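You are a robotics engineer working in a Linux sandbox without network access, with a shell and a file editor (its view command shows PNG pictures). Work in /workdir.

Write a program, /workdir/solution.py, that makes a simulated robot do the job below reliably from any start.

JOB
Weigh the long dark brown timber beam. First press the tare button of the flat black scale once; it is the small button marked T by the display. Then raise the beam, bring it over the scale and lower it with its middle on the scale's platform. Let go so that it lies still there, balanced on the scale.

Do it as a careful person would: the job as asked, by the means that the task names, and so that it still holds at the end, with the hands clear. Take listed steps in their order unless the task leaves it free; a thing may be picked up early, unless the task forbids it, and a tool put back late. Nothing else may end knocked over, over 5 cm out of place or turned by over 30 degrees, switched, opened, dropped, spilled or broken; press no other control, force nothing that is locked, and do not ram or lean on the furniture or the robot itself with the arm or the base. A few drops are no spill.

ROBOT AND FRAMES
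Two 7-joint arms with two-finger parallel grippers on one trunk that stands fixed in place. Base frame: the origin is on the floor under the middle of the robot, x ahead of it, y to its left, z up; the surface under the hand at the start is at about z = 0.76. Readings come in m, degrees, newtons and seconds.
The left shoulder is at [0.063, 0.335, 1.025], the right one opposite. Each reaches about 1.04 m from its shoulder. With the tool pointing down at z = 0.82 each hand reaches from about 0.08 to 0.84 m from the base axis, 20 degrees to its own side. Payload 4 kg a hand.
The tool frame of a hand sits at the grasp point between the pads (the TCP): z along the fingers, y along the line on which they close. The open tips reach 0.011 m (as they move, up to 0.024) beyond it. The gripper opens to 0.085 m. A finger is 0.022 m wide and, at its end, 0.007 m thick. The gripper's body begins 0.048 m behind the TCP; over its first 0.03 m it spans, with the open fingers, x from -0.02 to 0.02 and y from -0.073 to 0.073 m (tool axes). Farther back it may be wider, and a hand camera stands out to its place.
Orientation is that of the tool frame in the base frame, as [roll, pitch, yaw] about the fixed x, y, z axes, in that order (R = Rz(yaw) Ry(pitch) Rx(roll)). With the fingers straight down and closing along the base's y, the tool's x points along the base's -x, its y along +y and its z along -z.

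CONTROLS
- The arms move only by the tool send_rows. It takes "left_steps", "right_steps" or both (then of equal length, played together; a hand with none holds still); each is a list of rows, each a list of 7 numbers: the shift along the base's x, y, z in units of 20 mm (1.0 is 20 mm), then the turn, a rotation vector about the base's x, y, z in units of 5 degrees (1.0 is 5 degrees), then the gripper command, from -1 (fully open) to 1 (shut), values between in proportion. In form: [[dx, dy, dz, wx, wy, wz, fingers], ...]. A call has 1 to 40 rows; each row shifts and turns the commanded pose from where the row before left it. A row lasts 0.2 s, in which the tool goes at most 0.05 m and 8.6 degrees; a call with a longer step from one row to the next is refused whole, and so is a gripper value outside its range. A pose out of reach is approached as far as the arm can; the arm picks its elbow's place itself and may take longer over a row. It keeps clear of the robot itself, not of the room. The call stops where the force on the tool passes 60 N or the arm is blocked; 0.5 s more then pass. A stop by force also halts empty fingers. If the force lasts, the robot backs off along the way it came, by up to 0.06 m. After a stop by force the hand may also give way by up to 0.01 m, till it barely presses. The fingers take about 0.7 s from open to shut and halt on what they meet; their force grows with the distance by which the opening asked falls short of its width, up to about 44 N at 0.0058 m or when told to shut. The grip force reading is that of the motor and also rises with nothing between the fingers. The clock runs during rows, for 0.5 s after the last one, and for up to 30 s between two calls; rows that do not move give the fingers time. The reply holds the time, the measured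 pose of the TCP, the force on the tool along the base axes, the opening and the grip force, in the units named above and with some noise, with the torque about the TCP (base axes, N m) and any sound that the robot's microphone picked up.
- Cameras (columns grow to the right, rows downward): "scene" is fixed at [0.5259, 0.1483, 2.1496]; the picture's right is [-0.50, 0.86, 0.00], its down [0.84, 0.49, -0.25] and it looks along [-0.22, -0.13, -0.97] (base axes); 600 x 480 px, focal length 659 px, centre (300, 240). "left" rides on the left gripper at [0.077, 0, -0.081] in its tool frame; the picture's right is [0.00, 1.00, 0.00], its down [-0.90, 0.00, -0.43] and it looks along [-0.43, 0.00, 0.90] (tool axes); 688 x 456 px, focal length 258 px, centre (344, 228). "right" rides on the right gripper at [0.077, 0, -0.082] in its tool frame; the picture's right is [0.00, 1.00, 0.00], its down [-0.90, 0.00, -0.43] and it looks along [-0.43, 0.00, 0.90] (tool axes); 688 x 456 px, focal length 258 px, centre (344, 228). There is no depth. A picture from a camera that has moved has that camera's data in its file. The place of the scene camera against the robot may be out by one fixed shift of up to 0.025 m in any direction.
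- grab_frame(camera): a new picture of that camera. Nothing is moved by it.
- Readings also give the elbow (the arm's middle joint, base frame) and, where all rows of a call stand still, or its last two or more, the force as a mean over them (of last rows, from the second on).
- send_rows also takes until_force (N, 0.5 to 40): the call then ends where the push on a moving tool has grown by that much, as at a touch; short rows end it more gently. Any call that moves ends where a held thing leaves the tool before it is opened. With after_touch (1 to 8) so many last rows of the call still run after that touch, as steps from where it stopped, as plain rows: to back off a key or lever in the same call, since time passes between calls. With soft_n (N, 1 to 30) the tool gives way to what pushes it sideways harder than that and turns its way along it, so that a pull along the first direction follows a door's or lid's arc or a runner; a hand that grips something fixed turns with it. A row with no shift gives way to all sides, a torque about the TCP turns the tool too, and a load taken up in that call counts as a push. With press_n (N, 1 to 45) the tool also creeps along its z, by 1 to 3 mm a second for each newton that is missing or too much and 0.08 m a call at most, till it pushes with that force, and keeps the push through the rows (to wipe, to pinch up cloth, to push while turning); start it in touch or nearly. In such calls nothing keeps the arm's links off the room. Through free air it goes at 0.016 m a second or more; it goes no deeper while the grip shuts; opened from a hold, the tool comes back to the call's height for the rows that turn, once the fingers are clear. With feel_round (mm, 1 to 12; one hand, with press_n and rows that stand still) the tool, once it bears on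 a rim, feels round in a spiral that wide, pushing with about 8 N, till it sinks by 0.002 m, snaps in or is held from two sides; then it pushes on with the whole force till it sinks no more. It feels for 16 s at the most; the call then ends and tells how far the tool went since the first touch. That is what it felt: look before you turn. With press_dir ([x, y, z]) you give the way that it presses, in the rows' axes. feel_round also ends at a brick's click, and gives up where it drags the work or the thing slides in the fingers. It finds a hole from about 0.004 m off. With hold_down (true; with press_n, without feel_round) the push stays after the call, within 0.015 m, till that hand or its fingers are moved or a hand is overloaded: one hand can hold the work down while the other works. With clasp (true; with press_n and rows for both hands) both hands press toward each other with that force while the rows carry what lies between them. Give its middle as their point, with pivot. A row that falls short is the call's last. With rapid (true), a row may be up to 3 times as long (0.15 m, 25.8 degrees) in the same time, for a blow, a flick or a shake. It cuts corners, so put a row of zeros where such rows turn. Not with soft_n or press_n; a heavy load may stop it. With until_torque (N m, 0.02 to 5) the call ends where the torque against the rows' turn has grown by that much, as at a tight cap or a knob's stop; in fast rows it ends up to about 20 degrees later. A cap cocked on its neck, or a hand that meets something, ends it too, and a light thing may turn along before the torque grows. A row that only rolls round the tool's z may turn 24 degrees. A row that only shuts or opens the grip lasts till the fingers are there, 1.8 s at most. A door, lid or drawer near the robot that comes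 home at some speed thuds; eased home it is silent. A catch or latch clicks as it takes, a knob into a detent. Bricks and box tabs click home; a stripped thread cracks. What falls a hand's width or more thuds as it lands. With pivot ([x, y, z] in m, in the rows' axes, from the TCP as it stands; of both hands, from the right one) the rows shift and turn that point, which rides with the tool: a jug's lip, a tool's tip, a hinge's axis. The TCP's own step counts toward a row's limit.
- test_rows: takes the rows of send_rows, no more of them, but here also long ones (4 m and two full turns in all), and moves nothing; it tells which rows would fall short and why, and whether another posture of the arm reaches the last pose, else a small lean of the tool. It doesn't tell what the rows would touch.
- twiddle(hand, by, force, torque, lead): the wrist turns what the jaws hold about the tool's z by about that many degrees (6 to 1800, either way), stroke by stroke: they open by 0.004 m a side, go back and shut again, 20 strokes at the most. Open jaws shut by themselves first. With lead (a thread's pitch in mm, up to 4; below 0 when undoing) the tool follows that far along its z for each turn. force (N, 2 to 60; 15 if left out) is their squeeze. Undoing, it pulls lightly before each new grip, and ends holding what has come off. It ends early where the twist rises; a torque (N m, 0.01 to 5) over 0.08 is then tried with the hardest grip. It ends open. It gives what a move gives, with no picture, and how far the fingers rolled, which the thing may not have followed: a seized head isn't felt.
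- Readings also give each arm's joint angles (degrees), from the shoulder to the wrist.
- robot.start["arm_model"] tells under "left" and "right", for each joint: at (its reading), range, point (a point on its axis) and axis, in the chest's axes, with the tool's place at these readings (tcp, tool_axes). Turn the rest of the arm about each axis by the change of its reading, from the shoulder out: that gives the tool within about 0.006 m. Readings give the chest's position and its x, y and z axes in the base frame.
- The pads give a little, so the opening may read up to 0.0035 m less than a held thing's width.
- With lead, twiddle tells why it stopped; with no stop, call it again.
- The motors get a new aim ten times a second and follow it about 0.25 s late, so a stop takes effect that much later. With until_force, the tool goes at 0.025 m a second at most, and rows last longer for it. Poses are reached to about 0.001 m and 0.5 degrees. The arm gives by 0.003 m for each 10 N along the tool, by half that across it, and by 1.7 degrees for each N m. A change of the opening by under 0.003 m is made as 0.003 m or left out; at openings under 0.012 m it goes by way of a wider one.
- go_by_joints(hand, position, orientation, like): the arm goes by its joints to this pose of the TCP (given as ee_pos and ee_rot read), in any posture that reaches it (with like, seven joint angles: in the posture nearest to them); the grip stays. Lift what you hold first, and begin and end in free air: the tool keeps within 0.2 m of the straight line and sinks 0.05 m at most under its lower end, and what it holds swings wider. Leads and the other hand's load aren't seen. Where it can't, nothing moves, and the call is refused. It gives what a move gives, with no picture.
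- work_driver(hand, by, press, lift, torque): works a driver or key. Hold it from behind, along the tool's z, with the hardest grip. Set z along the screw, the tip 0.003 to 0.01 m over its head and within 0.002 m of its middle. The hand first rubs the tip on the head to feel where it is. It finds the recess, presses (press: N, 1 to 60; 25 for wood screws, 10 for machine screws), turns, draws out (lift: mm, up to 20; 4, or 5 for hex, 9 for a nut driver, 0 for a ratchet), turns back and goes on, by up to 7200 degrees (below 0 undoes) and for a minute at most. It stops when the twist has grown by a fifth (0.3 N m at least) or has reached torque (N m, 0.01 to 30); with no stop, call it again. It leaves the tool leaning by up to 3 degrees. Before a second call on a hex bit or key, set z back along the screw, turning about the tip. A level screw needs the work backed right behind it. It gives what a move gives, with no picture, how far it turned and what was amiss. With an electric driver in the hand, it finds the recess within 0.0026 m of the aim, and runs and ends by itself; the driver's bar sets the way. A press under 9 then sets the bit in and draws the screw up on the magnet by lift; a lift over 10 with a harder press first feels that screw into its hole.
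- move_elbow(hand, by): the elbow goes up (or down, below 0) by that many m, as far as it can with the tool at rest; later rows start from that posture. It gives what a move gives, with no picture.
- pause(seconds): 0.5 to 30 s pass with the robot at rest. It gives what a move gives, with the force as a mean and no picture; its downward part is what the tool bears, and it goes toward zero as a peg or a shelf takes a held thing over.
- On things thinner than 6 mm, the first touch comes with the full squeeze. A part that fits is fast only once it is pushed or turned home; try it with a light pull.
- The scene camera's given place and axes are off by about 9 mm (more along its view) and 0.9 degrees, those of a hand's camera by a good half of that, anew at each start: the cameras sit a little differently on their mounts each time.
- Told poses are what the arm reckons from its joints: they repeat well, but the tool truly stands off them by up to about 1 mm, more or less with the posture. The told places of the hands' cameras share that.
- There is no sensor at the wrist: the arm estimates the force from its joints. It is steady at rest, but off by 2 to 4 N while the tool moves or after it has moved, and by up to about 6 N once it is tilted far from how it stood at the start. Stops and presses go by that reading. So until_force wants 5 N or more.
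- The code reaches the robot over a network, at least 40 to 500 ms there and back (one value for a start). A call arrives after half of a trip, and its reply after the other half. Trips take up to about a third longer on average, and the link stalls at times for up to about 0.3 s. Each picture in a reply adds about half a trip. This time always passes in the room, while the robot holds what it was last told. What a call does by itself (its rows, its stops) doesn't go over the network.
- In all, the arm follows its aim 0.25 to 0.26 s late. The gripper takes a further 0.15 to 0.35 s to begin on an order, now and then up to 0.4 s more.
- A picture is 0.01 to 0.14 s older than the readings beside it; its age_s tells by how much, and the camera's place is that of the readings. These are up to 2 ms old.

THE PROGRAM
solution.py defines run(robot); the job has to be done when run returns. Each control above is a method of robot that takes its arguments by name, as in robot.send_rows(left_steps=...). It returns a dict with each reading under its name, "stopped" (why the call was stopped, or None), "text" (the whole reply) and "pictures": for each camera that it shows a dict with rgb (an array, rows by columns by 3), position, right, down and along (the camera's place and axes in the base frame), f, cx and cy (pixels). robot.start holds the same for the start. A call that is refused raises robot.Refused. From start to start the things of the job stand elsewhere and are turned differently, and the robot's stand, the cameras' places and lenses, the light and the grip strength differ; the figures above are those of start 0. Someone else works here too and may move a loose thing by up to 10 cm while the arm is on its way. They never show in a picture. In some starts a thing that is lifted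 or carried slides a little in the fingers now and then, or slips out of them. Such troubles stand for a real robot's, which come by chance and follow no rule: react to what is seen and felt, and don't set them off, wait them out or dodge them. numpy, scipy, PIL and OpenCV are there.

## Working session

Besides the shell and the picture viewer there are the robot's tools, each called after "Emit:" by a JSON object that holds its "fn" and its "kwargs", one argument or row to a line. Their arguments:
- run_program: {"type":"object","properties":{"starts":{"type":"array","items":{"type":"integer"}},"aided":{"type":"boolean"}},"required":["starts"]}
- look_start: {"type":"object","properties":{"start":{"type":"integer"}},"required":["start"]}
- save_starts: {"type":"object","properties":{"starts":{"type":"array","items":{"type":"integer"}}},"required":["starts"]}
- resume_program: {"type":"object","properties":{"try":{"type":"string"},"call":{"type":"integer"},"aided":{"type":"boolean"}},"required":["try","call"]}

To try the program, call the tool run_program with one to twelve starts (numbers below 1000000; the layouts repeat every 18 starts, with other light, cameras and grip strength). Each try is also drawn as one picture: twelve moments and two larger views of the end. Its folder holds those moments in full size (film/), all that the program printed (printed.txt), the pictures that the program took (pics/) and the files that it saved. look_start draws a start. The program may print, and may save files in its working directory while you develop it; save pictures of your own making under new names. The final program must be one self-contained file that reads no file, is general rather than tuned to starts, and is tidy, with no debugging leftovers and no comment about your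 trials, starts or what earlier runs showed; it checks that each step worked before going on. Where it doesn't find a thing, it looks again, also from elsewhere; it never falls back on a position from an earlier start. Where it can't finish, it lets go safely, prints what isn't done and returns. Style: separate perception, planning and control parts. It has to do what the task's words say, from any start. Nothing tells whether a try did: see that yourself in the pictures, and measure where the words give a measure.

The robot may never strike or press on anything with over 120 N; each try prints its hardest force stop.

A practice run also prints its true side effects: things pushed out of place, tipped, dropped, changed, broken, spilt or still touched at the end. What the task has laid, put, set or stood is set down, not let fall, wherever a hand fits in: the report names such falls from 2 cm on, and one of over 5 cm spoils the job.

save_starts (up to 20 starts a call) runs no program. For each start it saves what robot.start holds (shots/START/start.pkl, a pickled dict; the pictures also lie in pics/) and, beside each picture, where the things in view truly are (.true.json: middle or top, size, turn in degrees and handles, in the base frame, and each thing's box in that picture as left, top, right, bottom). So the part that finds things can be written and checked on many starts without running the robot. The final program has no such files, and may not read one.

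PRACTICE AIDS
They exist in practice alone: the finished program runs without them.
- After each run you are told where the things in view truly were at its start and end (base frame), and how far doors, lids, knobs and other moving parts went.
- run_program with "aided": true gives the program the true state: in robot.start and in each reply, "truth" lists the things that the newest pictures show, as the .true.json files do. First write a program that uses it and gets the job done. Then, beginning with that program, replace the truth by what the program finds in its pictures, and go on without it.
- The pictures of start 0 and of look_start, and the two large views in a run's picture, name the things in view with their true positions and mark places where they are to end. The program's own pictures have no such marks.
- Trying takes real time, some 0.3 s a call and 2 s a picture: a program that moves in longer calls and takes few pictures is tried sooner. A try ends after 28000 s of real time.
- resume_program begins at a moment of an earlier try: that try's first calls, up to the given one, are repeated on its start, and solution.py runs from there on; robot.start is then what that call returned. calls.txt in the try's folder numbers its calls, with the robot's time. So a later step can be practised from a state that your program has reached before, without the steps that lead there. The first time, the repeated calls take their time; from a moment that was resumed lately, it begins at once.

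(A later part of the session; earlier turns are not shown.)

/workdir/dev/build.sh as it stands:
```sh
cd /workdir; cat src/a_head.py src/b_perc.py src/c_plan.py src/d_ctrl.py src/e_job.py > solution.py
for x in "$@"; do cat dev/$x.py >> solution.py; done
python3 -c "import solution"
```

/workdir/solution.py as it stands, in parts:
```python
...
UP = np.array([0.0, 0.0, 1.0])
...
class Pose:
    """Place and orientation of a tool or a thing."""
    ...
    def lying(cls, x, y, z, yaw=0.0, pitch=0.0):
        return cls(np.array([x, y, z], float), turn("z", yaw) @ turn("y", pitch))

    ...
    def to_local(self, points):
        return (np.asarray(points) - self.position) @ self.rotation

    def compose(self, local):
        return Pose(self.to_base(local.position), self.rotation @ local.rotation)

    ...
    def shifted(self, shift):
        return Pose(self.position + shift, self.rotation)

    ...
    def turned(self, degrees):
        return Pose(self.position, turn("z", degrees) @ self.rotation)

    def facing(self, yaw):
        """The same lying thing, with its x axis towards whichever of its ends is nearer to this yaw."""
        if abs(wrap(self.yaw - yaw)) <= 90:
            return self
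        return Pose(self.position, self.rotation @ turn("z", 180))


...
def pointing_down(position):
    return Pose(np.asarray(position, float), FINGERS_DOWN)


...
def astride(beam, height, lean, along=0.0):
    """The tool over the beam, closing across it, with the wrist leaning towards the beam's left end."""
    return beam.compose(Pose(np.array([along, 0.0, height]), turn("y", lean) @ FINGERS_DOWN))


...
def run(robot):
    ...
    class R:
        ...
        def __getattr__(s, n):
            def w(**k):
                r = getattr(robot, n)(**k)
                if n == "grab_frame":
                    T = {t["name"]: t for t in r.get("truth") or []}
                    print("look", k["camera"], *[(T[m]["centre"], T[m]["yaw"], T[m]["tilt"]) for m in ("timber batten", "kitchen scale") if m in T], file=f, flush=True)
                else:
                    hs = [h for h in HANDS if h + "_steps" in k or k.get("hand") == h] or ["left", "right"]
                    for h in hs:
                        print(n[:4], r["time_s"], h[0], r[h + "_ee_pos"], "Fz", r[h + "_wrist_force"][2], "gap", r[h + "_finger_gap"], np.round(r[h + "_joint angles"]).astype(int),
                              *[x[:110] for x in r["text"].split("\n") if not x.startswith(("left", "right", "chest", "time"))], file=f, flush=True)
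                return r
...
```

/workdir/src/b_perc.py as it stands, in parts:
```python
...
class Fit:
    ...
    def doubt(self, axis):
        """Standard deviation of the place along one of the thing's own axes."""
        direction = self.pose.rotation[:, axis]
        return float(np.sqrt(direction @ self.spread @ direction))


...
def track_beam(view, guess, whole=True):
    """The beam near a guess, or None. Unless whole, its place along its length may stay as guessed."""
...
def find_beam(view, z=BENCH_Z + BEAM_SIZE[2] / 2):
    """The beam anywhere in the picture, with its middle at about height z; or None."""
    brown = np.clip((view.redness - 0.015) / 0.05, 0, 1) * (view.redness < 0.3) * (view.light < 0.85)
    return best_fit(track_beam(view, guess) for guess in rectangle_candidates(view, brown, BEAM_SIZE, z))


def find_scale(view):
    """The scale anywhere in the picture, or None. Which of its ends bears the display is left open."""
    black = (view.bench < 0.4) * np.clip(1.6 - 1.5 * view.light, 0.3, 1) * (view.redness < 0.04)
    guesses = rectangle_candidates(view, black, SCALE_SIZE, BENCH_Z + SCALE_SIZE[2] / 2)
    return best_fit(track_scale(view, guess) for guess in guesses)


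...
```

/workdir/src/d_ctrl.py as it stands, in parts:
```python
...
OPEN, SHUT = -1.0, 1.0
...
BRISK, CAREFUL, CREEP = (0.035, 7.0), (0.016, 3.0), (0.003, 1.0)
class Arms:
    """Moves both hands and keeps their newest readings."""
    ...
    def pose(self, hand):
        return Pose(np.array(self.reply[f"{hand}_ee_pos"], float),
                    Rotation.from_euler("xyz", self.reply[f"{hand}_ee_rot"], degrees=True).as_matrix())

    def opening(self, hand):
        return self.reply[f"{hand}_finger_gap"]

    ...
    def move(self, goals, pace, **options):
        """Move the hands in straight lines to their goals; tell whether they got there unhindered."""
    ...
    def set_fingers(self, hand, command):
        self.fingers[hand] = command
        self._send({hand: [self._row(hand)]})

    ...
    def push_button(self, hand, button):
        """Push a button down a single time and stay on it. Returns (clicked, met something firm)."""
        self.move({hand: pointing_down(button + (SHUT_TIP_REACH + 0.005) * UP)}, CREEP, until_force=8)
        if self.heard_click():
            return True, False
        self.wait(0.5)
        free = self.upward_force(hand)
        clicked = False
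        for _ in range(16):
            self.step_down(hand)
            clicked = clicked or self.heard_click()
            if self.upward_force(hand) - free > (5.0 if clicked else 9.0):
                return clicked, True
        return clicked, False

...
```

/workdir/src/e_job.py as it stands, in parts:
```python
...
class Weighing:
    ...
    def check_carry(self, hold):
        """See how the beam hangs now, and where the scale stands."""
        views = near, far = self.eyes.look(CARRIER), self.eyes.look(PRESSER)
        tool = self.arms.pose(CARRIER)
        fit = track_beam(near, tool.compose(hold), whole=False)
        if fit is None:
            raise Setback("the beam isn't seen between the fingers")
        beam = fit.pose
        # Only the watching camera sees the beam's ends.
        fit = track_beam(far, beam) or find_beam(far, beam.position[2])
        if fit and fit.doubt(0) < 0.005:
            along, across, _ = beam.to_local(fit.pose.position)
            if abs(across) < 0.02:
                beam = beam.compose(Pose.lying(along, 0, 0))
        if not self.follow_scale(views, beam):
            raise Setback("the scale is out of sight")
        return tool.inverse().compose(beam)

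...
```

```bash
cd /workdir && python3 - <<'EOF'
def sub(path, old, new):
    s = open(path).read()
    assert s.count(old) == 1, (path, old, s.count(old))
    open(path, "w").write(s.replace(old, new))

sub("src/b_perc.py", '''def find_scale(view):''', '''def slide_along(view, beam):
    """The beam moved along its length to where the view shows its ends; unmoved if it shows none sharply."""
    for search in (lambda: track_beam(view, beam), lambda: find_beam(view, beam.position[2])):
        fit = search()
        if fit and fit.doubt(0) < 0.0025:
            along, across, _ = beam.to_local(fit.pose.position)
            if abs(across) < 0.02:
                return beam.compose(Pose.lying(along, 0, 0))
    return beam


def find_scale(view):''')
sub("src/e_job.py", '''        beam = fit.pose
        # Only the watching camera sees the beam's ends.
        fit = track_beam(far, beam) or find_beam(far, beam.position[2])
        if fit and fit.doubt(0) < 0.005:
            along, across, _ = beam.to_local(fit.pose.position)
            if abs(across) < 0.02:
                beam = beam.compose(Pose.lying(along, 0, 0))
''', '''        beam = slide_along(far, fit.pose)   # only the watching camera sees the beam's ends
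''')
sub("src/d_ctrl.py", "for _ in range(16):", "for _ in range(22):")
EOF
cat > dev/stage.py <<'EOF'


# ---- development harness: stages troubles with the robot's own hands, using the truth
_run2 = run
def run(robot):
    import json, os
    T0 = {t["name"]: t for t in robot.start["truth"]}
    key = "%.2f,%.2f" % tuple(T0["timber batten"]["centre"][:2]) if "timber batten" in T0 else "?"
    PLAN = __PLAN__
    todo = list(PLAN.get(key, []))
    print("staged:", key, todo)
    st = dict(reply=robot.start, truth=dict(T0), last=None)
    def helper():
        a = Arms(robot); a.reply = robot.pause(seconds=0.5)
        for h in HANDS: a.fingers[h] = SHUT if a.opening(h) < 0.07 else OPEN
        return a
    def true_pose(name):
        for t in robot.grab_frame(camera="scene")["truth"]: st["truth"][t["name"]] = t
        t = st["truth"][name]
        return Pose.lying(*t["centre"], t["yaw"])
    def move_beam(dx, dy, dyaw):
        a = helper(); back = a.pose("left"); b = true_pose("timber batten").facing(90)
        a.move({"left": astride(b, 0.07, 15)}, BRISK); a.move({"left": astride(b, 0.008, 15)}, CAREFUL)
        a.set_fingers("left", SHUT)
        n = b.shifted(np.array([dx, dy, 0])).turned(dyaw)
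        a.move({"left": astride(n, 0.008, 15)}, CAREFUL)
        a.set_fingers("left", OPEN); a.move({"left": astride(n, 0.08, 15)}, CAREFUL); a.move({"left": back}, BRISK); a.move({"left": back}, BRISK)
    def push_scale(lx, ly, dx, dy):
        a = helper(); back = a.pose("right"); was = a.fingers["right"]; s = true_pose("kitchen scale").position
        p = np.array([s[0] + lx, s[1] + ly, 0.76 + 0.024 + 0.005])
        a.move({"right": pointing_down(p + 0.07 * UP)}, BRISK); a.set_fingers("right", SHUT)
        a.move({"right": pointing_down(p)}, CAREFUL); q = p + (dx, dy, 0)
        a.move({"right": pointing_down(q)}, (0.008, 3)); q = q - 0.1 * np.array([dx, dy, 0]); a.move({"right": pointing_down(q)}, CAREFUL)
        a.move({"right": pointing_down(q + 0.08 * UP)}, CAREFUL); a.set_fingers("right", was); a.move({"right": back}, BRISK); a.move({"right": back}, BRISK)
    class R:
        start = robot.start; Refused = robot.Refused
        def __getattr__(s, n):
            def w(**k):
                r = st["reply"]
                if todo and n == "send_rows":
                    when, what, *args = todo[0]
                    L, Rt = r["left_ee_pos"], r["right_ee_pos"]
                    left = "left_steps" in k and "right_steps" not in k; held = 0.055 < r["left_finger_gap"] < 0.068
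                    looked = st["last"] == "grab_frame"
                    fire = {"survey": left and looked and L[2] > 1.05, "near": left and looked and 0.95 < L[2] < 1.02, "close": left and looked and not held and L[2] < 0.9,
                            "scale_seen": not left and looked and Rt[2] > 1.0, "button": not left and looked and Rt[2] < 0.87,
                            "carry": left and held and looked and L[1] < 0.2 + 0, "hover": left and held and looked and L[1] < -0.15}.get(when)
                    if when == "y" and left and held:
                        goal_y = T0["kitchen scale"]["centre"][1] + args[0]
                        ys = L[1] + 0.02 * np.cumsum([row[1] for row in k["left_steps"]])
                        if ys[-1] < goal_y:
                            m = int((ys > goal_y).sum()) + 1
                            todo.pop(0)
                            robot.send_rows(left_steps=k["left_steps"][:m])
                            robot.send_rows(left_steps=[[0, 0, 0, 0, 0, 0, -0.7]])
                            if what == "drop": robot.send_rows(left_steps=[[0, 0, 1.5, 0, 0, 0, -0.7]])
                            r = robot.send_rows(left_steps=[[0, 0, 0, 0, 0, 0, 1]])
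                            if what == "sag" and k["left_steps"][m:]: r = robot.send_rows(left_steps=k["left_steps"][m:])
                            st["reply"] = r; st["last"] = n
                            return r
                    elif fire:
                        todo.pop(0)
                        {"beam": move_beam, "scale": push_scale}[what](*args)
                r = getattr(robot, n)(**k)
                if n != "grab_frame": st["reply"] = r
                st["last"] = n
                return r
            return w
    _run2(R())
EOF
cat > dev/mkstage.py <<'EOF'
"""usage: mkstage.py "{start: [(when, what, args...)]}" """
import sys, json, glob, ast
plan = {}
for s, todo in ast.literal_eval(sys.argv[1]).items():
    T = json.load(open(glob.glob("shots/%d/pics/*scene*.true.json" % (s % 18))[0]))
    T = T if isinstance(T, list) else T.get("things", T)
    b = [t for t in T if t["name"] == "timber batten"][0]
    plan["%.2f,%.2f" % tuple(b["centre"][:2])] = todo
open("solution.py", "a").write(open("dev/stage.py").read().replace("__PLAN__", repr(plan)))
print(plan)
EOF
ls shots/1 shots/1/pics; head -c 400 shots/1/pics/*scene*.true.json; echo; sh dev/build.sh trace; python3 dev/mkstage.py "{1:[('y','drop',0.28)], 2:[('y','drop',0.13)], 3:[('y','sag',0.15)], 4:[('close','beam',0.04,0.02,0)], 7:[('close','beam',0.0,0.09,0)], 8:[('near','beam',0.0,-0.08,0)], 9:[('button','scale',0.03,0.11,0,-0.09)], 10:[('hover','scale',-0.085,-0.11,0,0.055)]}"
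```

```text
shots/1:
pics
start.pkl

shots/1/pics:
000_left.json
000_left.png
000_left.true.json
000_right.json
000_right.png
000_right.true.json
000_scene.json
000_scene.png
000_scene.true.json
{"time_s": 0.0, "things": [{"name": "kitchen scale tare button", "centre": [0.384, -0.275, 0.779], "handles": [[0.384, -0.275, 0.781]], "moves": "slides", "axis": [0.0, 0.0, -1.0], "now": -0.0, "shut_open": [0.0, 0.002], "box": [145, 243, 154, 252]}, {"name": "timber batten", "centre": [0.473, 0.337, 0.78], "size": [0.507, 0.062, 0.04], "yaw": 59.0, "tilt": 0, "foot_top_z": [0.76, 0.8], "box": [32
{'0.47,0.34': [('y', 'drop', 0.28)], '0.43,0.19': [('y', 'drop', 0.13)], '0.51,0.26': [('y', 'sag', 0.15)], '0.50,0.15': [('close', 'beam', 0.04, 0.02, 0)], '0.40,0.27': [('close', 'beam', 0.0, 0.09, 0)], '0.49,0.14': [('near', 'beam', 0.0, -0.08, 0)], '0.51,0.31': [('button', 'scale', 0.03, 0.11, 0, -0.09)], '0.46,0.30': [('hover', 'scale', -0.085, -0.11, 0, 0.055)]}
```

Emit:
{"fn": "run_program", "kwargs": {
  "starts": [1,2,3,4,7,8,9,10],
  "aided": true
}}

```text
start 1: the program ran to its end; ended at 107 s after 78 calls; force stops 0; side effects: none; picture: runs/008_start1/film.png
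truly, at the start (base frame, m): kitchen scale tare button middle [0.384, -0.275, 0.779], slid to -0.0 (shut 0.0, open 0.002); timber batten middle [0.473, 0.337, 0.78], turned 59.0 degrees; kitchen scale pan top [0.488, -0.22, 0.778], turned -90.0 degrees; kitchen scale middle [0.47, -0.22, 0.769], turned -90.0 degrees; tester switch middle [0.652, -0.2, 0.806], turned to -24.0 degrees (shut -24.0, open 24.0); green wire middle [0.727, 0.202, 0.77], turned to -0.0 degrees (shut -75.0, open 75.0); black wire middle [0.728, 0.203, 0.764], turned to -0.0 degrees (shut -75.0, open 75.0); red wire middle [0.73, 0.202, 0.763], turned to 0.0 degrees (shut -75.0, open 75.0); lead tester middle [0.685, -0.26, 0.779], turned 90.0 degrees; green wire middle [0.802, 0.224, 0.802], turned to 0.0 degrees (shut -75.0, open 75.0); black wire middle [0.804, 0.228, 0.802], turned to 0.0 degrees (shut -75.0, open 75.0); black wire middle [0.836, 0.229, 0.815], turned to 0.0 degrees (shut -75.0, open 75.0); soldered lead middle [0.707, 0.409, 0.772], turned 90.0 degrees; soldered lead middle [0.729, 0.399, 0.771], turned 90.0 degrees; soldered lead middle [0.747, 0.405, 0.777], turned 91.0 degrees; stiff wiring lead middle [0.862, 0.179, 0.805], turned 89.0 degrees
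truly, at the end (base frame, m): kitchen scale tare button middle [0.384, -0.275, 0.779], slid to -0.0 (shut 0.0, open 0.002); timber batten middle [0.488, -0.221, 0.798], turned 90.0 degrees; kitchen scale pan top [0.488, -0.22, 0.778], turned -90.0 degrees; kitchen scale middle [0.47, -0.22, 0.769], turned -90.0 degrees; tester switch middle [0.652, -0.2, 0.806], turned to -24.0 degrees (shut -24.0, open 24.0); lead tester middle [0.685, -0.26, 0.779], turned 90.0 degrees; pliers middle [0.699, -0.522, 0.768], turned -178.0 degrees
truly, parts that move: kitchen scale tare button slides from 0 (shut) to 2 (open) mm: -0 at the start, -0 to 2 on the way, -0 at the end; tester switch turns from -24 (shut) to 24 (open) degrees: -24 at the start, -24 to -24 on the way, -24 at the end; green wire turns from -75 (shut) to 75 (open) degrees: -0 at the start, -0 to -0 on the way, -0 at the end; black wire turns from -75 (shut) to 75 (open) degrees: -0 at the start, -0 to -0 on the way, -0 at the end; red wire turns from -75 (shut) to 75 (open) degrees: 0 at the start, -4 to 0 on the way, -4 at the end; green wire turns from -75 (shut) to 75 (open) degrees: 0 at the start, 0 to 0 on the way, 0 at the end; black wire turns from -75 (shut) to 75 (open) degrees: 0 at the start, 0 to 0 on the way, 0 at the end; black wire turns from -75 (shut) to 75 (open) degrees: 0 at the start, 0 to 0 on the way, 0 at the end
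staged: 0.47,0.34 [('y', 'drop', 0.28)]
Weighing: the beam slipped out of the fingers.
Done: the scale is tared and the beam lies on its platform.

start 2: the program ran to its end; ended at 90 s after 73 calls; force stops 0; side effects: none; picture: runs/008_start2/film.png
truly, at the start (base frame, m): kitchen scale tare button middle [0.334, -0.225, 0.779], slid to -0.0 (shut 0.0, open 0.002); timber batten middle [0.431, 0.191, 0.78], turned -86.0 degrees; kitchen scale pan top [0.438, -0.17, 0.778], turned -90.0 degrees; pliers middle [0.649, -0.472, 0.768], turned -178.0 degrees; lead tester middle [0.635, -0.21, 0.779], turned 90.0 degrees; kitchen scale middle [0.42, -0.17, 0.769], turned -90.0 degrees; tester switch middle [0.602, -0.15, 0.806], turned to -24.0 degrees (shut -24.0, open 24.0); red reject tray middle [0.82, -0.24, 0.782], turned 94.0 degrees; red wire middle [0.788, 0.287, 0.812], turned to 0.0 degrees (shut -75.0, open 75.0)
truly, at the end (base frame, m): kitchen scale tare button middle [0.334, -0.225, 0.779], slid to -0.0 (shut 0.0, open 0.002); timber batten middle [0.438, -0.17, 0.798], turned -90.0 degrees; kitchen scale pan top [0.438, -0.17, 0.778], turned -90.0 degrees; kitchen scale middle [0.42, -0.17, 0.769], turned -90.0 degrees; tester switch middle [0.602, -0.15, 0.806], turned to -24.0 degrees (shut -24.0, open 24.0); lead tester middle [0.635, -0.21, 0.779], turned 90.0 degrees; pliers middle [0.649, -0.472, 0.768], turned -178.0 degrees
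truly, parts that move: kitchen scale tare button slides from 0 (shut) to 2 (open) mm: -0 at the start, -0 to 2 on the way, -0 at the end; tester switch turns from -24 (shut) to 24 (open) degrees: -24 at the start, -24 to -24 on the way, -24 at the end; red wire turns from -75 (shut) to 75 (open) degrees: 0 at the start, -4 to 0 on the way, 0 at the end; green wire turns from -75 (shut) to 75 (open) degrees: -0 at the start, -0 to -0 on the way, -0 at the end; black wire turns from -75 (shut) to 75 (open) degrees: -0 at the start, -0 to -0 on the way, -0 at the end; red wire turns from -75 (shut) to 75 (open) degrees: 0 at the start, 0 to 0 on the way, 0 at the end; green wire turns from -75 (shut) to 75 (open) degrees: 0 at the start, 0 to 0 on the way, 0 at the end; red wire turns from -75 (shut) to 75 (open) degrees: -0 at the start, -0 to -0 on the way, -0 at the end
staged: 0.43,0.19 [('y', 'drop', 0.13)]
Weighing: the beam slipped out of the fingers.
Done: the scale is tared and the beam lies on its platform.

start 3: the program ran to its end; ended at 133 s after 101 calls; force stops 0; side effects: none; picture: runs/008_start3/film.png
truly, at the start (base frame, m): kitchen scale tare button middle [0.384, -0.275, 0.779], slid to -0.0 (shut 0.0, open 0.002); timber batten middle [0.506, 0.258, 0.78], turned 115.0 degrees; kitchen scale pan top [0.488, -0.22, 0.778], turned -90.0 degrees; green wire middle [0.727, 0.202, 0.77], turned to -0.0 degrees (shut -75.0, open 75.0); kitchen scale middle [0.47, -0.22, 0.769], turned -90.0 degrees; black wire middle [0.728, 0.203, 0.764], turned to -0.0 degrees (shut -75.0, open 75.0); red wire middle [0.73, 0.202, 0.763], turned to 0.0 degrees (shut -75.0, open 75.0); tester switch middle [0.652, -0.2, 0.806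], turned to -24.0 degrees (shut -24.0, open 24.0); red wire middle [0.803, 0.219, 0.802], turned to -0.0 degrees (shut -75.0, open 75.0); green wire middle [0.802, 0.224, 0.802], turned to 0.0 degrees (shut -75.0, open 75.0); black wire middle [0.804, 0.228, 0.802], turned to 0.0 degrees (shut -75.0, open 75.0); black wire middle [0.836, 0.229, 0.815], turned to 0.0 degrees (shut -75.0, open 75.0); lead tester middle [0.685, -0.26, 0.779], turned 90.0 degrees; red wire middle [0.837, 0.237, 0.812], turned to 0.0 degrees (shut -75.0, open 75.0); soldered lead middle [0.707, 0.409, 0.772], turned 90.0 degrees; soldered lead middle [0.729, 0.399, 0.771], turned 90.0 degrees
truly, at the end (base frame, m): kitchen scale tare button middle [0.384, -0.275, 0.779], slid to -0.0 (shut 0.0, open 0.002); timber batten middle [0.487, -0.221, 0.798], turned 90.0 degrees; kitchen scale pan top [0.488, -0.22, 0.778], turned -90.0 degrees; kitchen scale middle [0.47, -0.22, 0.769], turned -90.0 degrees; tester switch middle [0.652, -0.2, 0.806], turned to -24.0 degrees (shut -24.0, open 24.0); lead tester middle [0.685, -0.26, 0.779], turned 90.0 degrees; pliers middle [0.699, -0.522, 0.768], turned -178.0 degrees
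truly, parts that move: kitchen scale tare button slides from 0 (shut) to 2 (open) mm: -0 at the start, -0 to 2 on the way, -0 at the end; green wire turns from -75 (shut) to 75 (open) degrees: -0 at the start, -0 to -0 on the way, -0 at the end; black wire turns from -75 (shut) to 75 (open) degrees: -0 at the start, -0 to -0 on the way, -0 at the end; red wire turns from -75 (shut) to 75 (open) degrees: 0 at the start, 0 to 0 on the way, 0 at the end; tester switch turns from -24 (shut) to 24 (open) degrees: -24 at the start, -24 to -24 on the way, -24 at the end; red wire turns from -75 (shut) to 75 (open) degrees: -0 at the start, -0 to -0 on the way, -0 at the end; green wire turns from -75 (shut) to 75 (open) degrees: 0 at the start, 0 to 0 on the way, 0 at the end; black wire turns from -75 (shut) to 75 (open) degrees: 0 at the start, 0 to 0 on the way, 0 at the end
staged: 0.51,0.26 [('y', 'sag', 0.15)]
Weighing: the beam isn't seen between the fingers.
Done: the scale is tared and the beam lies on its platform.

start 4: the program ran to its end; ended at 155 s after 104 calls; force stops 0; side effects: none; picture: runs/008_start4/film.png
truly, at the start (base frame, m): kitchen scale tare button middle [0.384, -0.275, 0.779], slid to -0.0 (shut 0.0, open 0.002); timber batten middle [0.502, 0.151, 0.78], turned 103.0 degrees; kitchen scale pan top [0.488, -0.22, 0.778], turned -90.0 degrees; kitchen scale middle [0.47, -0.22, 0.769], turned -90.0 degrees; tester switch middle [0.652, -0.2, 0.806], turned to -24.0 degrees (shut -24.0, open 24.0); lead tester middle [0.685, -0.26, 0.779], turned 90.0 degrees; pliers middle [0.699, -0.522, 0.768], turned -178.0 degrees
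truly, at the end (base frame, m): kitchen scale tare button middle [0.384, -0.275, 0.779], slid to -0.0 (shut 0.0, open 0.002); timber batten middle [0.488, -0.225, 0.798], turned 89.0 degrees; kitchen scale pan top [0.488, -0.22, 0.778], turned -90.0 degrees; kitchen scale middle [0.47, -0.22, 0.769], turned -90.0 degrees; tester switch middle [0.654, -0.199, 0.806], turned to -24.0 degrees (shut -24.0, open 24.0); lead tester middle [0.687, -0.26, 0.779], turned 89.0 degrees; pliers middle [0.699, -0.522, 0.768], turned -178.0 degrees
truly, parts that move: kitchen scale tare button slides from 0 (shut) to 2 (open) mm: -0 at the start, -0 to 2 on the way, -0 at the end; tester switch turns from -24 (shut) to 24 (open) degrees: -24 at the start, -24 to -24 on the way, -24 at the end; green wire turns from -75 (shut) to 75 (open) degrees: -0 at the start, -0 to -0 on the way, -0 at the end; black wire turns from -75 (shut) to 75 (open) degrees: -0 at the start, -0 to -0 on the way, -0 at the end; red wire turns from -75 (shut) to 75 (open) degrees: 0 at the start, 0 to 0 on the way, 0 at the end; green wire turns from -75 (shut) to 75 (open) degrees: 0 at the start, 0 to 0 on the way, 0 at the end; red wire turns from -75 (shut) to 75 (open) degrees: -0 at the start, -0 to -0 on the way, -0 at the end; green wire turns from -75 (shut) to 75 (open) degrees: 0 at the start, 0 to 0 on the way, 0 at the end
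staged: 0.50,0.15 [('close', 'beam', 0.04, 0.02, 0)]
Weighing: the fingers met something on their way down.
Weighing: the beam slipped out of the fingers.
Weighing: the beam slipped out of the fingers.
Done: the scale is tared and the beam lies on its platform.

start 7: the program ran to its end; ended at 100 s after 79 calls; force stops 0; side effects: none; picture: runs/008_start7/film.png
truly, at the start (base frame, m): kitchen scale tare button middle [0.334, -0.225, 0.779], slid to -0.0 (shut 0.0, open 0.002); timber batten middle [0.402, 0.265, 0.78], turned -62.0 degrees; kitchen scale pan top [0.438, -0.17, 0.778], turned -90.0 degrees; kitchen scale middle [0.42, -0.17, 0.769], turned -90.0 degrees; tester switch middle [0.602, -0.15, 0.806], turned to -24.0 degrees (shut -24.0, open 24.0); lead tester middle [0.635, -0.21, 0.779], turned 90.0 degrees; green wire middle [0.677, 0.252, 0.77], turned to -0.0 degrees (shut -75.0, open 75.0); black wire middle [0.679, 0.252, 0.764], turned to -0.0 degrees (shut -75.0, open 75.0); red wire middle [0.68, 0.251, 0.763], turned to 0.0 degrees (shut -75.0, open 75.0); green wire middle [0.702, 0.241, 0.771], turned to 0.0 degrees (shut -75.0, open 75.0); black wire middle [0.703, 0.241, 0.767], turned to 0.0 degrees (shut -75.0, open 75.0); red wire middle [0.704, 0.241, 0.765], turned to -4.0 degrees (shut -75.0, open 75.0); black wire middle [0.754, 0.278, 0.802], turned to 0.0 degrees (shut -75.0, open 75.0); red wire middle [0.78, 0.273, 0.805], turned to -0.0 degrees (shut -75.0, open 75.0); black wire middle [0.786, 0.279, 0.815], turned to 0.0 degrees (shut -75.0, open 75.0); red wire middle [0.788, 0.287, 0.812], turned to 0.0 degrees (shut -75.0, open 75.0)
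truly, at the end (base frame, m): kitchen scale tare button middle [0.334, -0.225, 0.779], slid to -0.0 (shut 0.0, open 0.002); timber batten middle [0.439, -0.17, 0.798], turned -90.0 degrees; kitchen scale pan top [0.438, -0.17, 0.778], turned -90.0 degrees; kitchen scale middle [0.42, -0.17, 0.769], turned -90.0 degrees; tester switch middle [0.602, -0.15, 0.806], turned to -24.0 degrees (shut -24.0, open 24.0); lead tester middle [0.635, -0.21, 0.779], turned 90.0 degrees; pliers middle [0.649, -0.472, 0.768], turned -178.0 degrees
truly, parts that move: kitchen scale tare button slides from 0 (shut) to 2 (open) mm: -0 at the start, -0 to 2 on the way, -0 at the end; tester switch turns from -24 (shut) to 24 (open) degrees: -24 at the start, -24 to -24 on the way, -24 at the end; green wire turns from -75 (shut) to 75 (open) degrees: -0 at the start, -0 to -0 on the way, -0 at the end; black wire turns from -75 (shut) to 75 (open) degrees: -0 at the start, -0 to -0 on the way, -0 at the end; red wire turns from -75 (shut) to 75 (open) degrees: 0 at the start, 0 to 0 on the way, 0 at the end; green wire turns from -75 (shut) to 75 (open) degrees: 0 at the start, 0 to 0 on the way, 0 at the end; black wire turns from -75 (shut) to 75 (open) degrees: 0 at the start, 0 to 0 on the way, 0 at the end; red wire turns from -75 (shut) to 75 (open) degrees: -4 at the start, -4 to -4 on the way, -4 at the end
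staged: 0.40,0.27 [('close', 'beam', 0.0, 0.09, 0)]
Weighing: the fingers met something on their way down.
Done: the scale is tared and the beam lies on its platform.

start 8: the program ran to its end; ended at 105 s after 78 calls; force stops 0; side effects: none; picture: runs/008_start8/film.png
truly, at the start (base frame, m): kitchen scale tare button middle [0.434, -0.275, 0.779], slid to -0.0 (shut 0.0, open 0.002); timber batten middle [0.486, 0.143, 0.78], turned -109.0 degrees; kitchen scale pan top [0.538, -0.22, 0.778], turned -90.0 degrees; kitchen scale middle [0.52, -0.22, 0.769], turned -90.0 degrees; tester switch middle [0.702, -0.2, 0.806], turned to -24.0 degrees (shut -24.0, open 24.0); lead tester middle [0.735, -0.26, 0.779], turned 90.0 degrees; green wire middle [0.777, 0.202, 0.77], turned to -0.0 degrees (shut -75.0, open 75.0); red wire middle [0.78, 0.202, 0.763], turned to 0.0 degrees (shut -75.0, open 75.0)
truly, at the end (base frame, m): kitchen scale tare button middle [0.457, -0.321, 0.779], slid to -0.0 (shut 0.0, open 0.002); timber batten middle [0.541, -0.243, 0.798], turned -76.0 degrees; kitchen scale pan top [0.544, -0.241, 0.778], turned -75.0 degrees; kitchen scale middle [0.527, -0.246, 0.769], turned -75.0 degrees; tester switch middle [0.702, -0.2, 0.806], turned to -24.0 degrees (shut -24.0, open 24.0); lead tester middle [0.735, -0.26, 0.779], turned 90.0 degrees; pliers middle [0.749, -0.522, 0.768], turned -178.0 degrees
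truly, parts that move: kitchen scale tare button slides from 0 (shut) to 2 (open) mm: -0 at the start, -0 to 2 on the way, -0 at the end; tester switch turns from -24 (shut) to 24 (open) degrees: -24 at the start, -24 to -24 on the way, -24 at the end; green wire turns from -75 (shut) to 75 (open) degrees: -0 at the start, -0 to -0 on the way, -0 at the end; red wire turns from -75 (shut) to 75 (open) degrees: 0 at the start, 0 to 0 on the way, 0 at the end; black wire turns from -75 (shut) to 75 (open) degrees: -0 at the start, -0 to -0 on the way, -0 at the end
staged: 0.49,0.14 [('near', 'beam', 0.0, -0.08, 0)]
Weighing: the beam isn't where it was seen.
Done: the scale is tared and the beam lies on its platform.

start 9: the program ran to its end; ended at 134 s after 108 calls; force stops 0; side effects: scale was pushed out of place; picture: runs/008_start9/film.png
truly, at the start (base frame, m): kitchen scale tare button middle [0.384, -0.325, 0.779], slid to -0.0 (shut 0.0, open 0.002); timber batten middle [0.505, 0.31, 0.78], turned -83.0 degrees; kitchen scale pan top [0.488, -0.27, 0.778], turned -90.0 degrees; kitchen scale middle [0.47, -0.27, 0.769], turned -90.0 degrees; green wire middle [0.727, 0.152, 0.77], turned to -0.0 degrees (shut -75.0, open 75.0); tester switch middle [0.652, -0.25, 0.806], turned to -24.0 degrees (shut -24.0, open 24.0); green wire middle [0.802, 0.174, 0.802], turned to 0.0 degrees (shut -75.0, open 75.0); black wire middle [0.836, 0.179, 0.815], turned to 0.0 degrees (shut -75.0, open 75.0); lead tester middle [0.685, -0.31, 0.779], turned 90.0 degrees; red wire middle [0.837, 0.187, 0.812], turned to 0.0 degrees (shut -75.0, open 75.0); soldered lead middle [0.707, 0.359, 0.772], turned 90.0 degrees; soldered lead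 middle [0.729, 0.349, 0.771], turned 90.0 degrees; soldered lead middle [0.747, 0.355, 0.777], turned 91.0 degrees; stiff wiring lead middle [0.862, 0.129, 0.805], turned 89.0 degrees; soldered lead middle [0.731, 0.4, 0.771], turned 90.0 degrees; pliable wiring lead middle [0.873, 0.071, 0.798], turned 168.0 degrees
truly, at the end (base frame, m): kitchen scale tare button middle [0.359, -0.375, 0.779], slid to -0.0 (shut 0.0, open 0.002); timber batten middle [0.473, -0.344, 0.798], turned -102.0 degrees; kitchen scale pan top [0.472, -0.343, 0.778], turned -102.0 degrees; kitchen scale middle [0.455, -0.339, 0.769], turned -102.0 degrees; tester switch middle [0.652, -0.25, 0.806], turned to -24.0 degrees (shut -24.0, open 24.0); lead tester middle [0.685, -0.31, 0.779], turned 90.0 degrees; pliers middle [0.699, -0.572, 0.768], turned -178.0 degrees
truly, parts that move: kitchen scale tare button slides from 0 (shut) to 2 (open) mm: -0 at the start, -0 to 2 on the way, -0 at the end; green wire turns from -75 (shut) to 75 (open) degrees: -0 at the start, -0 to -0 on the way, -0 at the end; tester switch turns from -24 (shut) to 24 (open) degrees: -24 at the start, -24 to -24 on the way, -24 at the end; green wire turns from -75 (shut) to 75 (open) degrees: 0 at the start, 0 to 0 on the way, 0 at the end; black wire turns from -75 (shut) to 75 (open) degrees: 0 at the start, 0 to 0 on the way, -0 at the end; red wire turns from -75 (shut) to 75 (open) degrees: 0 at the start, 0 to 0 on the way, -0 at the end; green wire turns from -75 (shut) to 75 (open) degrees: -0 at the start, -0 to -0 on the way, -0 at the end; black wire turns from -75 (shut) to 75 (open) degrees: -0 at the start, -0 to -0 on the way, -0 at the end
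staged: 0.51,0.31 [('button', 'scale', 0.03, 0.11, 0, -0.09)]
Taring: the button isn't where it was seen.
Weighing: the beam slipped out of the fingers.
Done: the scale is tared and the beam lies on its platform.

start 10: the program ran to its end; ended at 129 s after 94 calls; force stops 0; side effects: none; picture: runs/008_start10/film.png
truly, at the start (base frame, m): kitchen scale tare button middle [0.434, -0.225, 0.779], slid to -0.0 (shut 0.0, open 0.002); timber batten middle [0.46, 0.298, 0.78], turned 96.0 degrees; kitchen scale pan top [0.538, -0.17, 0.778], turned -90.0 degrees; kitchen scale middle [0.52, -0.17, 0.769], turned -90.0 degrees; tester switch middle [0.702, -0.15, 0.806], turned to -24.0 degrees (shut -24.0, open 24.0); lead tester middle [0.735, -0.21, 0.779], turned 90.0 degrees
truly, at the end (base frame, m): kitchen scale tare button middle [0.433, -0.18, 0.779], slid to -0.0 (shut 0.0, open 0.002); timber batten middle [0.545, -0.15, 0.798], turned 78.0 degrees; kitchen scale pan top [0.547, -0.148, 0.778], turned -102.0 degrees; kitchen scale middle [0.529, -0.144, 0.769], turned -102.0 degrees; tester switch middle [0.702, -0.15, 0.806], turned to -24.0 degrees (shut -24.0, open 24.0); lead tester middle [0.735, -0.21, 0.779], turned 90.0 degrees; pliers middle [0.749, -0.472, 0.768], turned -178.0 degrees
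truly, parts that move: kitchen scale tare button slides from 0 (shut) to 2 (open) mm: -0 at the start, -0 to 2 on the way, -0 at the end; tester switch turns from -24 (shut) to 24 (open) degrees: -24 at the start, -24 to -24 on the way, -24 at the end; green wire turns from -75 (shut) to 75 (open) degrees: -0 at the start, -0 to -0 on the way, -0 at the end; red wire turns from -75 (shut) to 75 (open) degrees: 0 at the start, 0 to 0 on the way, 0 at the end; green wire turns from -75 (shut) to 75 (open) degrees: 0 at the start, 0 to 0 on the way, 0 at the end; black wire turns from -75 (shut) to 75 (open) degrees: -0 at the start, -0 to -0 on the way, -0 at the end; red wire turns from -75 (shut) to 75 (open) degrees: 0 at the start, 0 to 0 on the way, 0 at the end; green wire turns from -75 (shut) to 75 (open) degrees: 0 at the start, 0 to 0 on the way, 0 at the end
staged: 0.46,0.30 [('hover', 'scale', -0.085, -0.11, 0, 0.055)]
Weighing: the beam slipped out of the fingers.
Done: the scale is tared and the beam lies on its platform.
```

```bash
cd /workdir && python3 dev/summ.py 'runs/008_*'; awk '/lean_to/{f=1} f' runs/008_start4/dbg.txt | grep -v "^paus.* r \[" | cut -c1-150 | head -90
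```

```text
008_start1 t=107.0 click@24.1
008_start10 t=128.6 click@24.9; SLIP@56.7 [0.5366, 0.1919, 0.8308]; MOVED scale@110.6 ([0.52, -0.17, 0.769], -90.0)->([0.529, -0.144, 0.769], -102.0)
008_start2 t=89.7 click@24.5
008_start3 t=132.7 click@23.4
008_start4 t=154.9 click@21.5; MOVED beam@63.7 ([0.502, 0.151, 0.78], 103.0)->([0.54, 0.17, 0.78], 102.0); SLIP@84.8 [0.4912, 0.1352, 0.8331]; SLIP@85.4 [0.4911, 0.1352, 0.8367]; SLIP@107.8 [0.4971, 0.1359, 0.8278]
008_start7 t=100.2 click@21.2; MOVED beam@58.8 ([0.402, 0.265, 0.78], -62.0)->([0.403, 0.355, 0.78], -62.0)
008_start8 t=104.2 click@24.6; MOVED beam@56.1 ([0.486, 0.143, 0.78], -109.0)->([0.486, 0.066, 0.78], -110.0); MOVED scale@56.1 ([0.52, -0.22, 0.769], -90.0)->([0.526, -0.246, 0.769], -75.0)
008_start9 t=133.6 MOVED scale@40.0 ([0.47, -0.27, 0.769], -90.0)->([0.455, -0.339, 0.769], -102.0); click@61.7; SLIP@88.2 [0.5119, 0.2487, 0.8306]
    lean_to_reach 14
send 40.5 l [0.5021, 0.1542, 0.8506] Fz -0.4 gap 0.0852 [ 18  32   7 106 -26  39  83]
look left ([0.502, 0.151, 0.78], 103.0, 0) ([0.47, -0.22, 0.769], -90.0, 0)
    mount_error [0.0005 0.0039 0.0002]
    track_beam [0.5012 0.154  0.7794] y103.9 p-0.1 sup 1.00 n 112 d 20.0
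    settled [0.5012 0.154  0.7803] y103.9 p-0.0
send 55.1 l [0.5011, 0.1536, 0.8302] Fz 0.8 gap 0.0852 [ 17  34   5 106 -26  36  84]
send 58.0 l [0.5045, 0.1535, 0.8106] Fz 2.6 gap 0.086 [ 16  36   3 108 -27  31  86] stopped in row 10 (left hand): the force on the tool changed by as
send 60.0 l [0.5053, 0.1533, 0.9006] Fz -0.2 gap 0.0852 [ 19  27   7 103 -22  45  78]
send 63.7 l [0.4494, 0.2706, 1.12] Fz -0.8 gap 0.0852 [  3  11  -7  81   2  88 170]
look left ([0.54, 0.17, 0.78], 102.0, 0) ([0.47, -0.22, 0.769], -90.0, 0)
look right ([0.54, 0.17, 0.78], 102.0, 0) ([0.47, -0.22, 0.769], -90.0, 0)
    find_beam [0.543  0.1646 0.7789] y102.4 p1.1 sup 1.00 n 302 d 2.0
    find_beam [0.5426 0.1796 0.7715] y102.4 p-0.3 sup 1.00 n 302 d 5.5
    track_scale [ 0.4687 -0.2243  0.7698] y-0.4 p0.0 sup 0.97 n 188 d 0.6
    settled [0.543  0.1646 0.7803] y102.4 p-0.0
send 68.6 l [0.5506, 0.1359, 0.9801] Fz 2.4 gap 0.0852 [ 12  26   6  91 -31  58  86]
look left ([0.54, 0.17, 0.78], 102.0, 0)
    track_beam [0.5403 0.1728 0.7815] y102.9 p0.0 sup 1.00 n 193 d 2.6
    settled [0.5403 0.1728 0.7803] y102.9 p-0.0
    lean_to_reach 14
send 70.6 l [0.5396, 0.1721, 0.8506] Fz 0.5 gap 0.0852 [ 16  35   8  99 -27  44  87]
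look left ([0.54, 0.17, 0.78], 102.0, 0)
    track_beam [0.539  0.1725 0.7791] y102.7 p-0.0 sup 1.00 n 114 d 20.0
    settled [0.539  0.1725 0.7803] y102.7 p-0.0
send 72.1 l [0.5394, 0.1727, 0.8304] Fz 0.4 gap 0.0852 [ 15  37   8 100 -27  41  89]
send 75.8 l [0.5394, 0.1728, 0.7884] Fz 0.8 gap 0.0852 [ 14  42   5 101 -29  36  91]
send 77.7 l [0.5391, 0.1728, 0.7884] Fz 0.9 gap 0.062 [ 14  42   5 101 -29  36  91]
    next_waypoint [0.539  0.1725 0.8203] y102.7 p-0.0
send 79.0 l [0.5398, 0.1724, 0.8277] Fz -7.1 gap 0.062 [ 16  38   8 100 -28  41  88]
look left ([0.54, 0.17, 0.82], 102.0, 0)
look right ([0.54, 0.17, 0.82], 102.0, 0)
    track_beam [0.5382 0.1718 0.8184] y102.8 p-0.1 sup 1.00 n 38 d 20.0
    track_beam [0.5429 0.1796 0.8124] y102.5 p-0.4 sup 1.00 n 175 d 6.0
    find_beam [0.5411 0.1732 0.8163] y102.2 p0.0 sup 1.00 n 174 d 6.4
    track_scale None
    track_scale [ 0.4688 -0.2243  0.7699] y-0.5 p0.0 sup 0.97 n 189 d 0.6
    next_waypoint [0.5382 0.1718 0.8203] y89.5 p-0.0
send 81.9 l [0.5387, 0.1727, 0.8298] Fz -6.3 gap 0.062 [ 12  39   5  96 -24  46  98]
look left ([0.539, 0.169, 0.819], 90.0, 0)
look right ([0.539, 0.169, 0.819], 90.0, 0)
    track_beam [0.538  0.1724 0.817 ] y90.0 p-0.0 sup 1.00 n 40 d 20.0
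    track_beam [0.5395 0.1713 0.8167] y89.3 p0.1 sup 0.94 n 134 d 7.8
    find_beam [0.5385 0.1169 0.8199] y87.9 p1.6 sup 0.84 n 140 d 7.4
    track_scale None
    track_scale [ 0.4688 -0.2242  0.7698] y-0.5 p0.0 sup 0.97 n 189 d 0.6
    next_waypoint [0.4899 0.1356 0.8203] y89.5 p-0.0
send 84.8 l [0.4912, 0.1352, 0.8331] Fz 0.2 gap 0.0496 [ 18  35   3 104 -24  40  94] stopped in row 4 (left hand): the held thing left the tool; the c
send 85.4 l [0.4911, 0.1352, 0.8367] Fz -0.1 gap 0.0116 [ 18  35   3 104 -24  41  94] stopped in row 1 (left hand): the held thing left the tool; the 
send 87.4 l [0.4912, 0.1354, 0.923] Fz -1.3 gap 0.0 [ 19  27   5  98 -20  54  88]
send 89.3 l [0.4915, 0.1351, 0.9234] Fz -1.4 gap 0.0852 [ 19  27   5  98 -20  54  88]
send 92.7 l [0.4497, 0.2703, 1.1197] Fz -0.7 gap 0.0852 [  2  11  -8  80   1  88 170]
look left ([0.497, 0.135, 0.78], 89.0, 0) ([0.47, -0.22, 0.769], -90.0, 0)
look right ([0.497, 0.135, 0.78], 89.0, 0) ([0.47, -0.22, 0.769], -90.0, 0)
    find_beam [0.4998 0.1293 0.7793] y88.9 p1.1 sup 0.98 n 296 d 2.1
    find_beam [0.4981 0.1408 0.7738] y88.6 p-0.0 sup 0.91 n 274 d 6.0
    track_scale [ 0.4688 -0.2245  0.7692] y-0.4 p0.0 sup 0.97 n 169 d 0.6
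    settled [0.4998 0.1293 0.7803] y88.9 p-0.0
send 97.3 l [0.4984, 0.1, 0.9786] Fz -0.2 gap 0.0852 [ 14  24   2  94 -30  60  94]
look left ([0.497, 0.135, 0.78], 89.0, 0) ([0.47, -0.22, 0.769], -90.0, 0)
    track_beam [0.498  0.1359 0.7819] y89.4 p-0.1 sup 0.96 n 185 d 3.0
    settled [0.498  0.1359 0.7803] y89.4 p-0.0
    lean_to_reach 14
send 99.3 l [0.4982, 0.1359, 0.8512] Fz 1.2 gap 0.0852 [ 18  34   5 102 -25  44  95]
look left ([0.497, 0.135, 0.78], 89.0, 0) ([0.47, -0.22, 0.769], -90.0, 0)
    track_beam [0.4966 0.1359 0.7793] y89.2 p-0.1 sup 1.00 n 114 d 20.0
    settled [0.4966 0.1359 0.7803] y89.2 p-0.0
send 100.8 l [0.4961, 0.1354, 0.8299] Fz -0.1 gap 0.0852 [ 18  36   5 103 -25  41  95]
send 104.4 l [0.4965, 0.1356, 0.7882] Fz 0.5 gap 0.0852 [ 18  40   4 104 -28  35  99]
send 106.3 l [0.4965, 0.1356, 0.7885] Fz 0.8 gap 0.062 [ 18  40   4 105 -28  35  99]
    next_waypoint [0.4966 0.1359 0.8203] y89.2 p-0.0
send 107.8 l [0.4971, 0.1359, 0.8278] Fz -1.5 gap 0.042 [ 19  36   5 104 -26  40  96] stopped in row 3 (left hand): the held thing left the tool; the 
send 109.8 l [0.4969, 0.1358, 0.918] Fz -0.4 gap 0.0 [ 20  27   7  98 -21  53  89]
send 111.7 l [0.497, 0.1359, 0.9182] Fz -0.4 gap 0.0852 [ 20  27   7  98 -21  53  89]
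send 115.1 l [0.4501, 0.2709, 1.1197] Fz -0.6 gap 0.0852 [  5  11  -4  80   1  88 171]
look left ([0.497, 0.135, 0.78], 89.0, 0) ([0.47, -0.22, 0.769], -90.0, 0)
look right ([0.497, 0.135, 0.78], 89.0, 0) ([0.47, -0.22, 0.769], -90.0, 0)
    find_beam [0.5001 0.1292 0.7796] y89.2 p1.2 sup 0.97 n 293 d 2.1
    find_beam [0.4981 0.1406 0.7743] y88.9 p0.1 sup 0.87 n 262 d 6.1
    track_scale [ 0.4687 -0.2245  0.7692] y-0.5 p0.0 sup 0.97 n 170 d 0.6
    settled [0.5001 0.1292 0.7803] y89.2 p-0.0
send 119.8 l [0.4999, 0.0974, 0.9789] Fz -0.9 gap 0.0852 [ 16  25   5  93 -31  61  94]
look left ([0.497, 0.135, 0.78], 89.0, 0) ([0.47, -0.22, 0.769], -90.0, 0)
    track_beam [0.4982 0.1356 0.7818] y89.7 p-0.1 sup 0.97 n 187 d 2.6
    settled [0.4982 0.1356 0.7803] y89.7 p-0.0
    lean_to_reach 14
send 121.8 l [0.4974, 0.1353, 0.8508] Fz 0.6 gap 0.0852 [ 20  34   8 102 -26  45  95]
look left ([0.497, 0.135, 0.78], 89.0, 0) ([0.47, -0.22, 0.769], -90.0, 0)
    track_beam [0.497  0.1356 0.7791] y89.5 p-0.1 sup 1.00 n 114 d 20.0
    settled [0.497  0.1356 0.7803] y89.5 p-0.0
```

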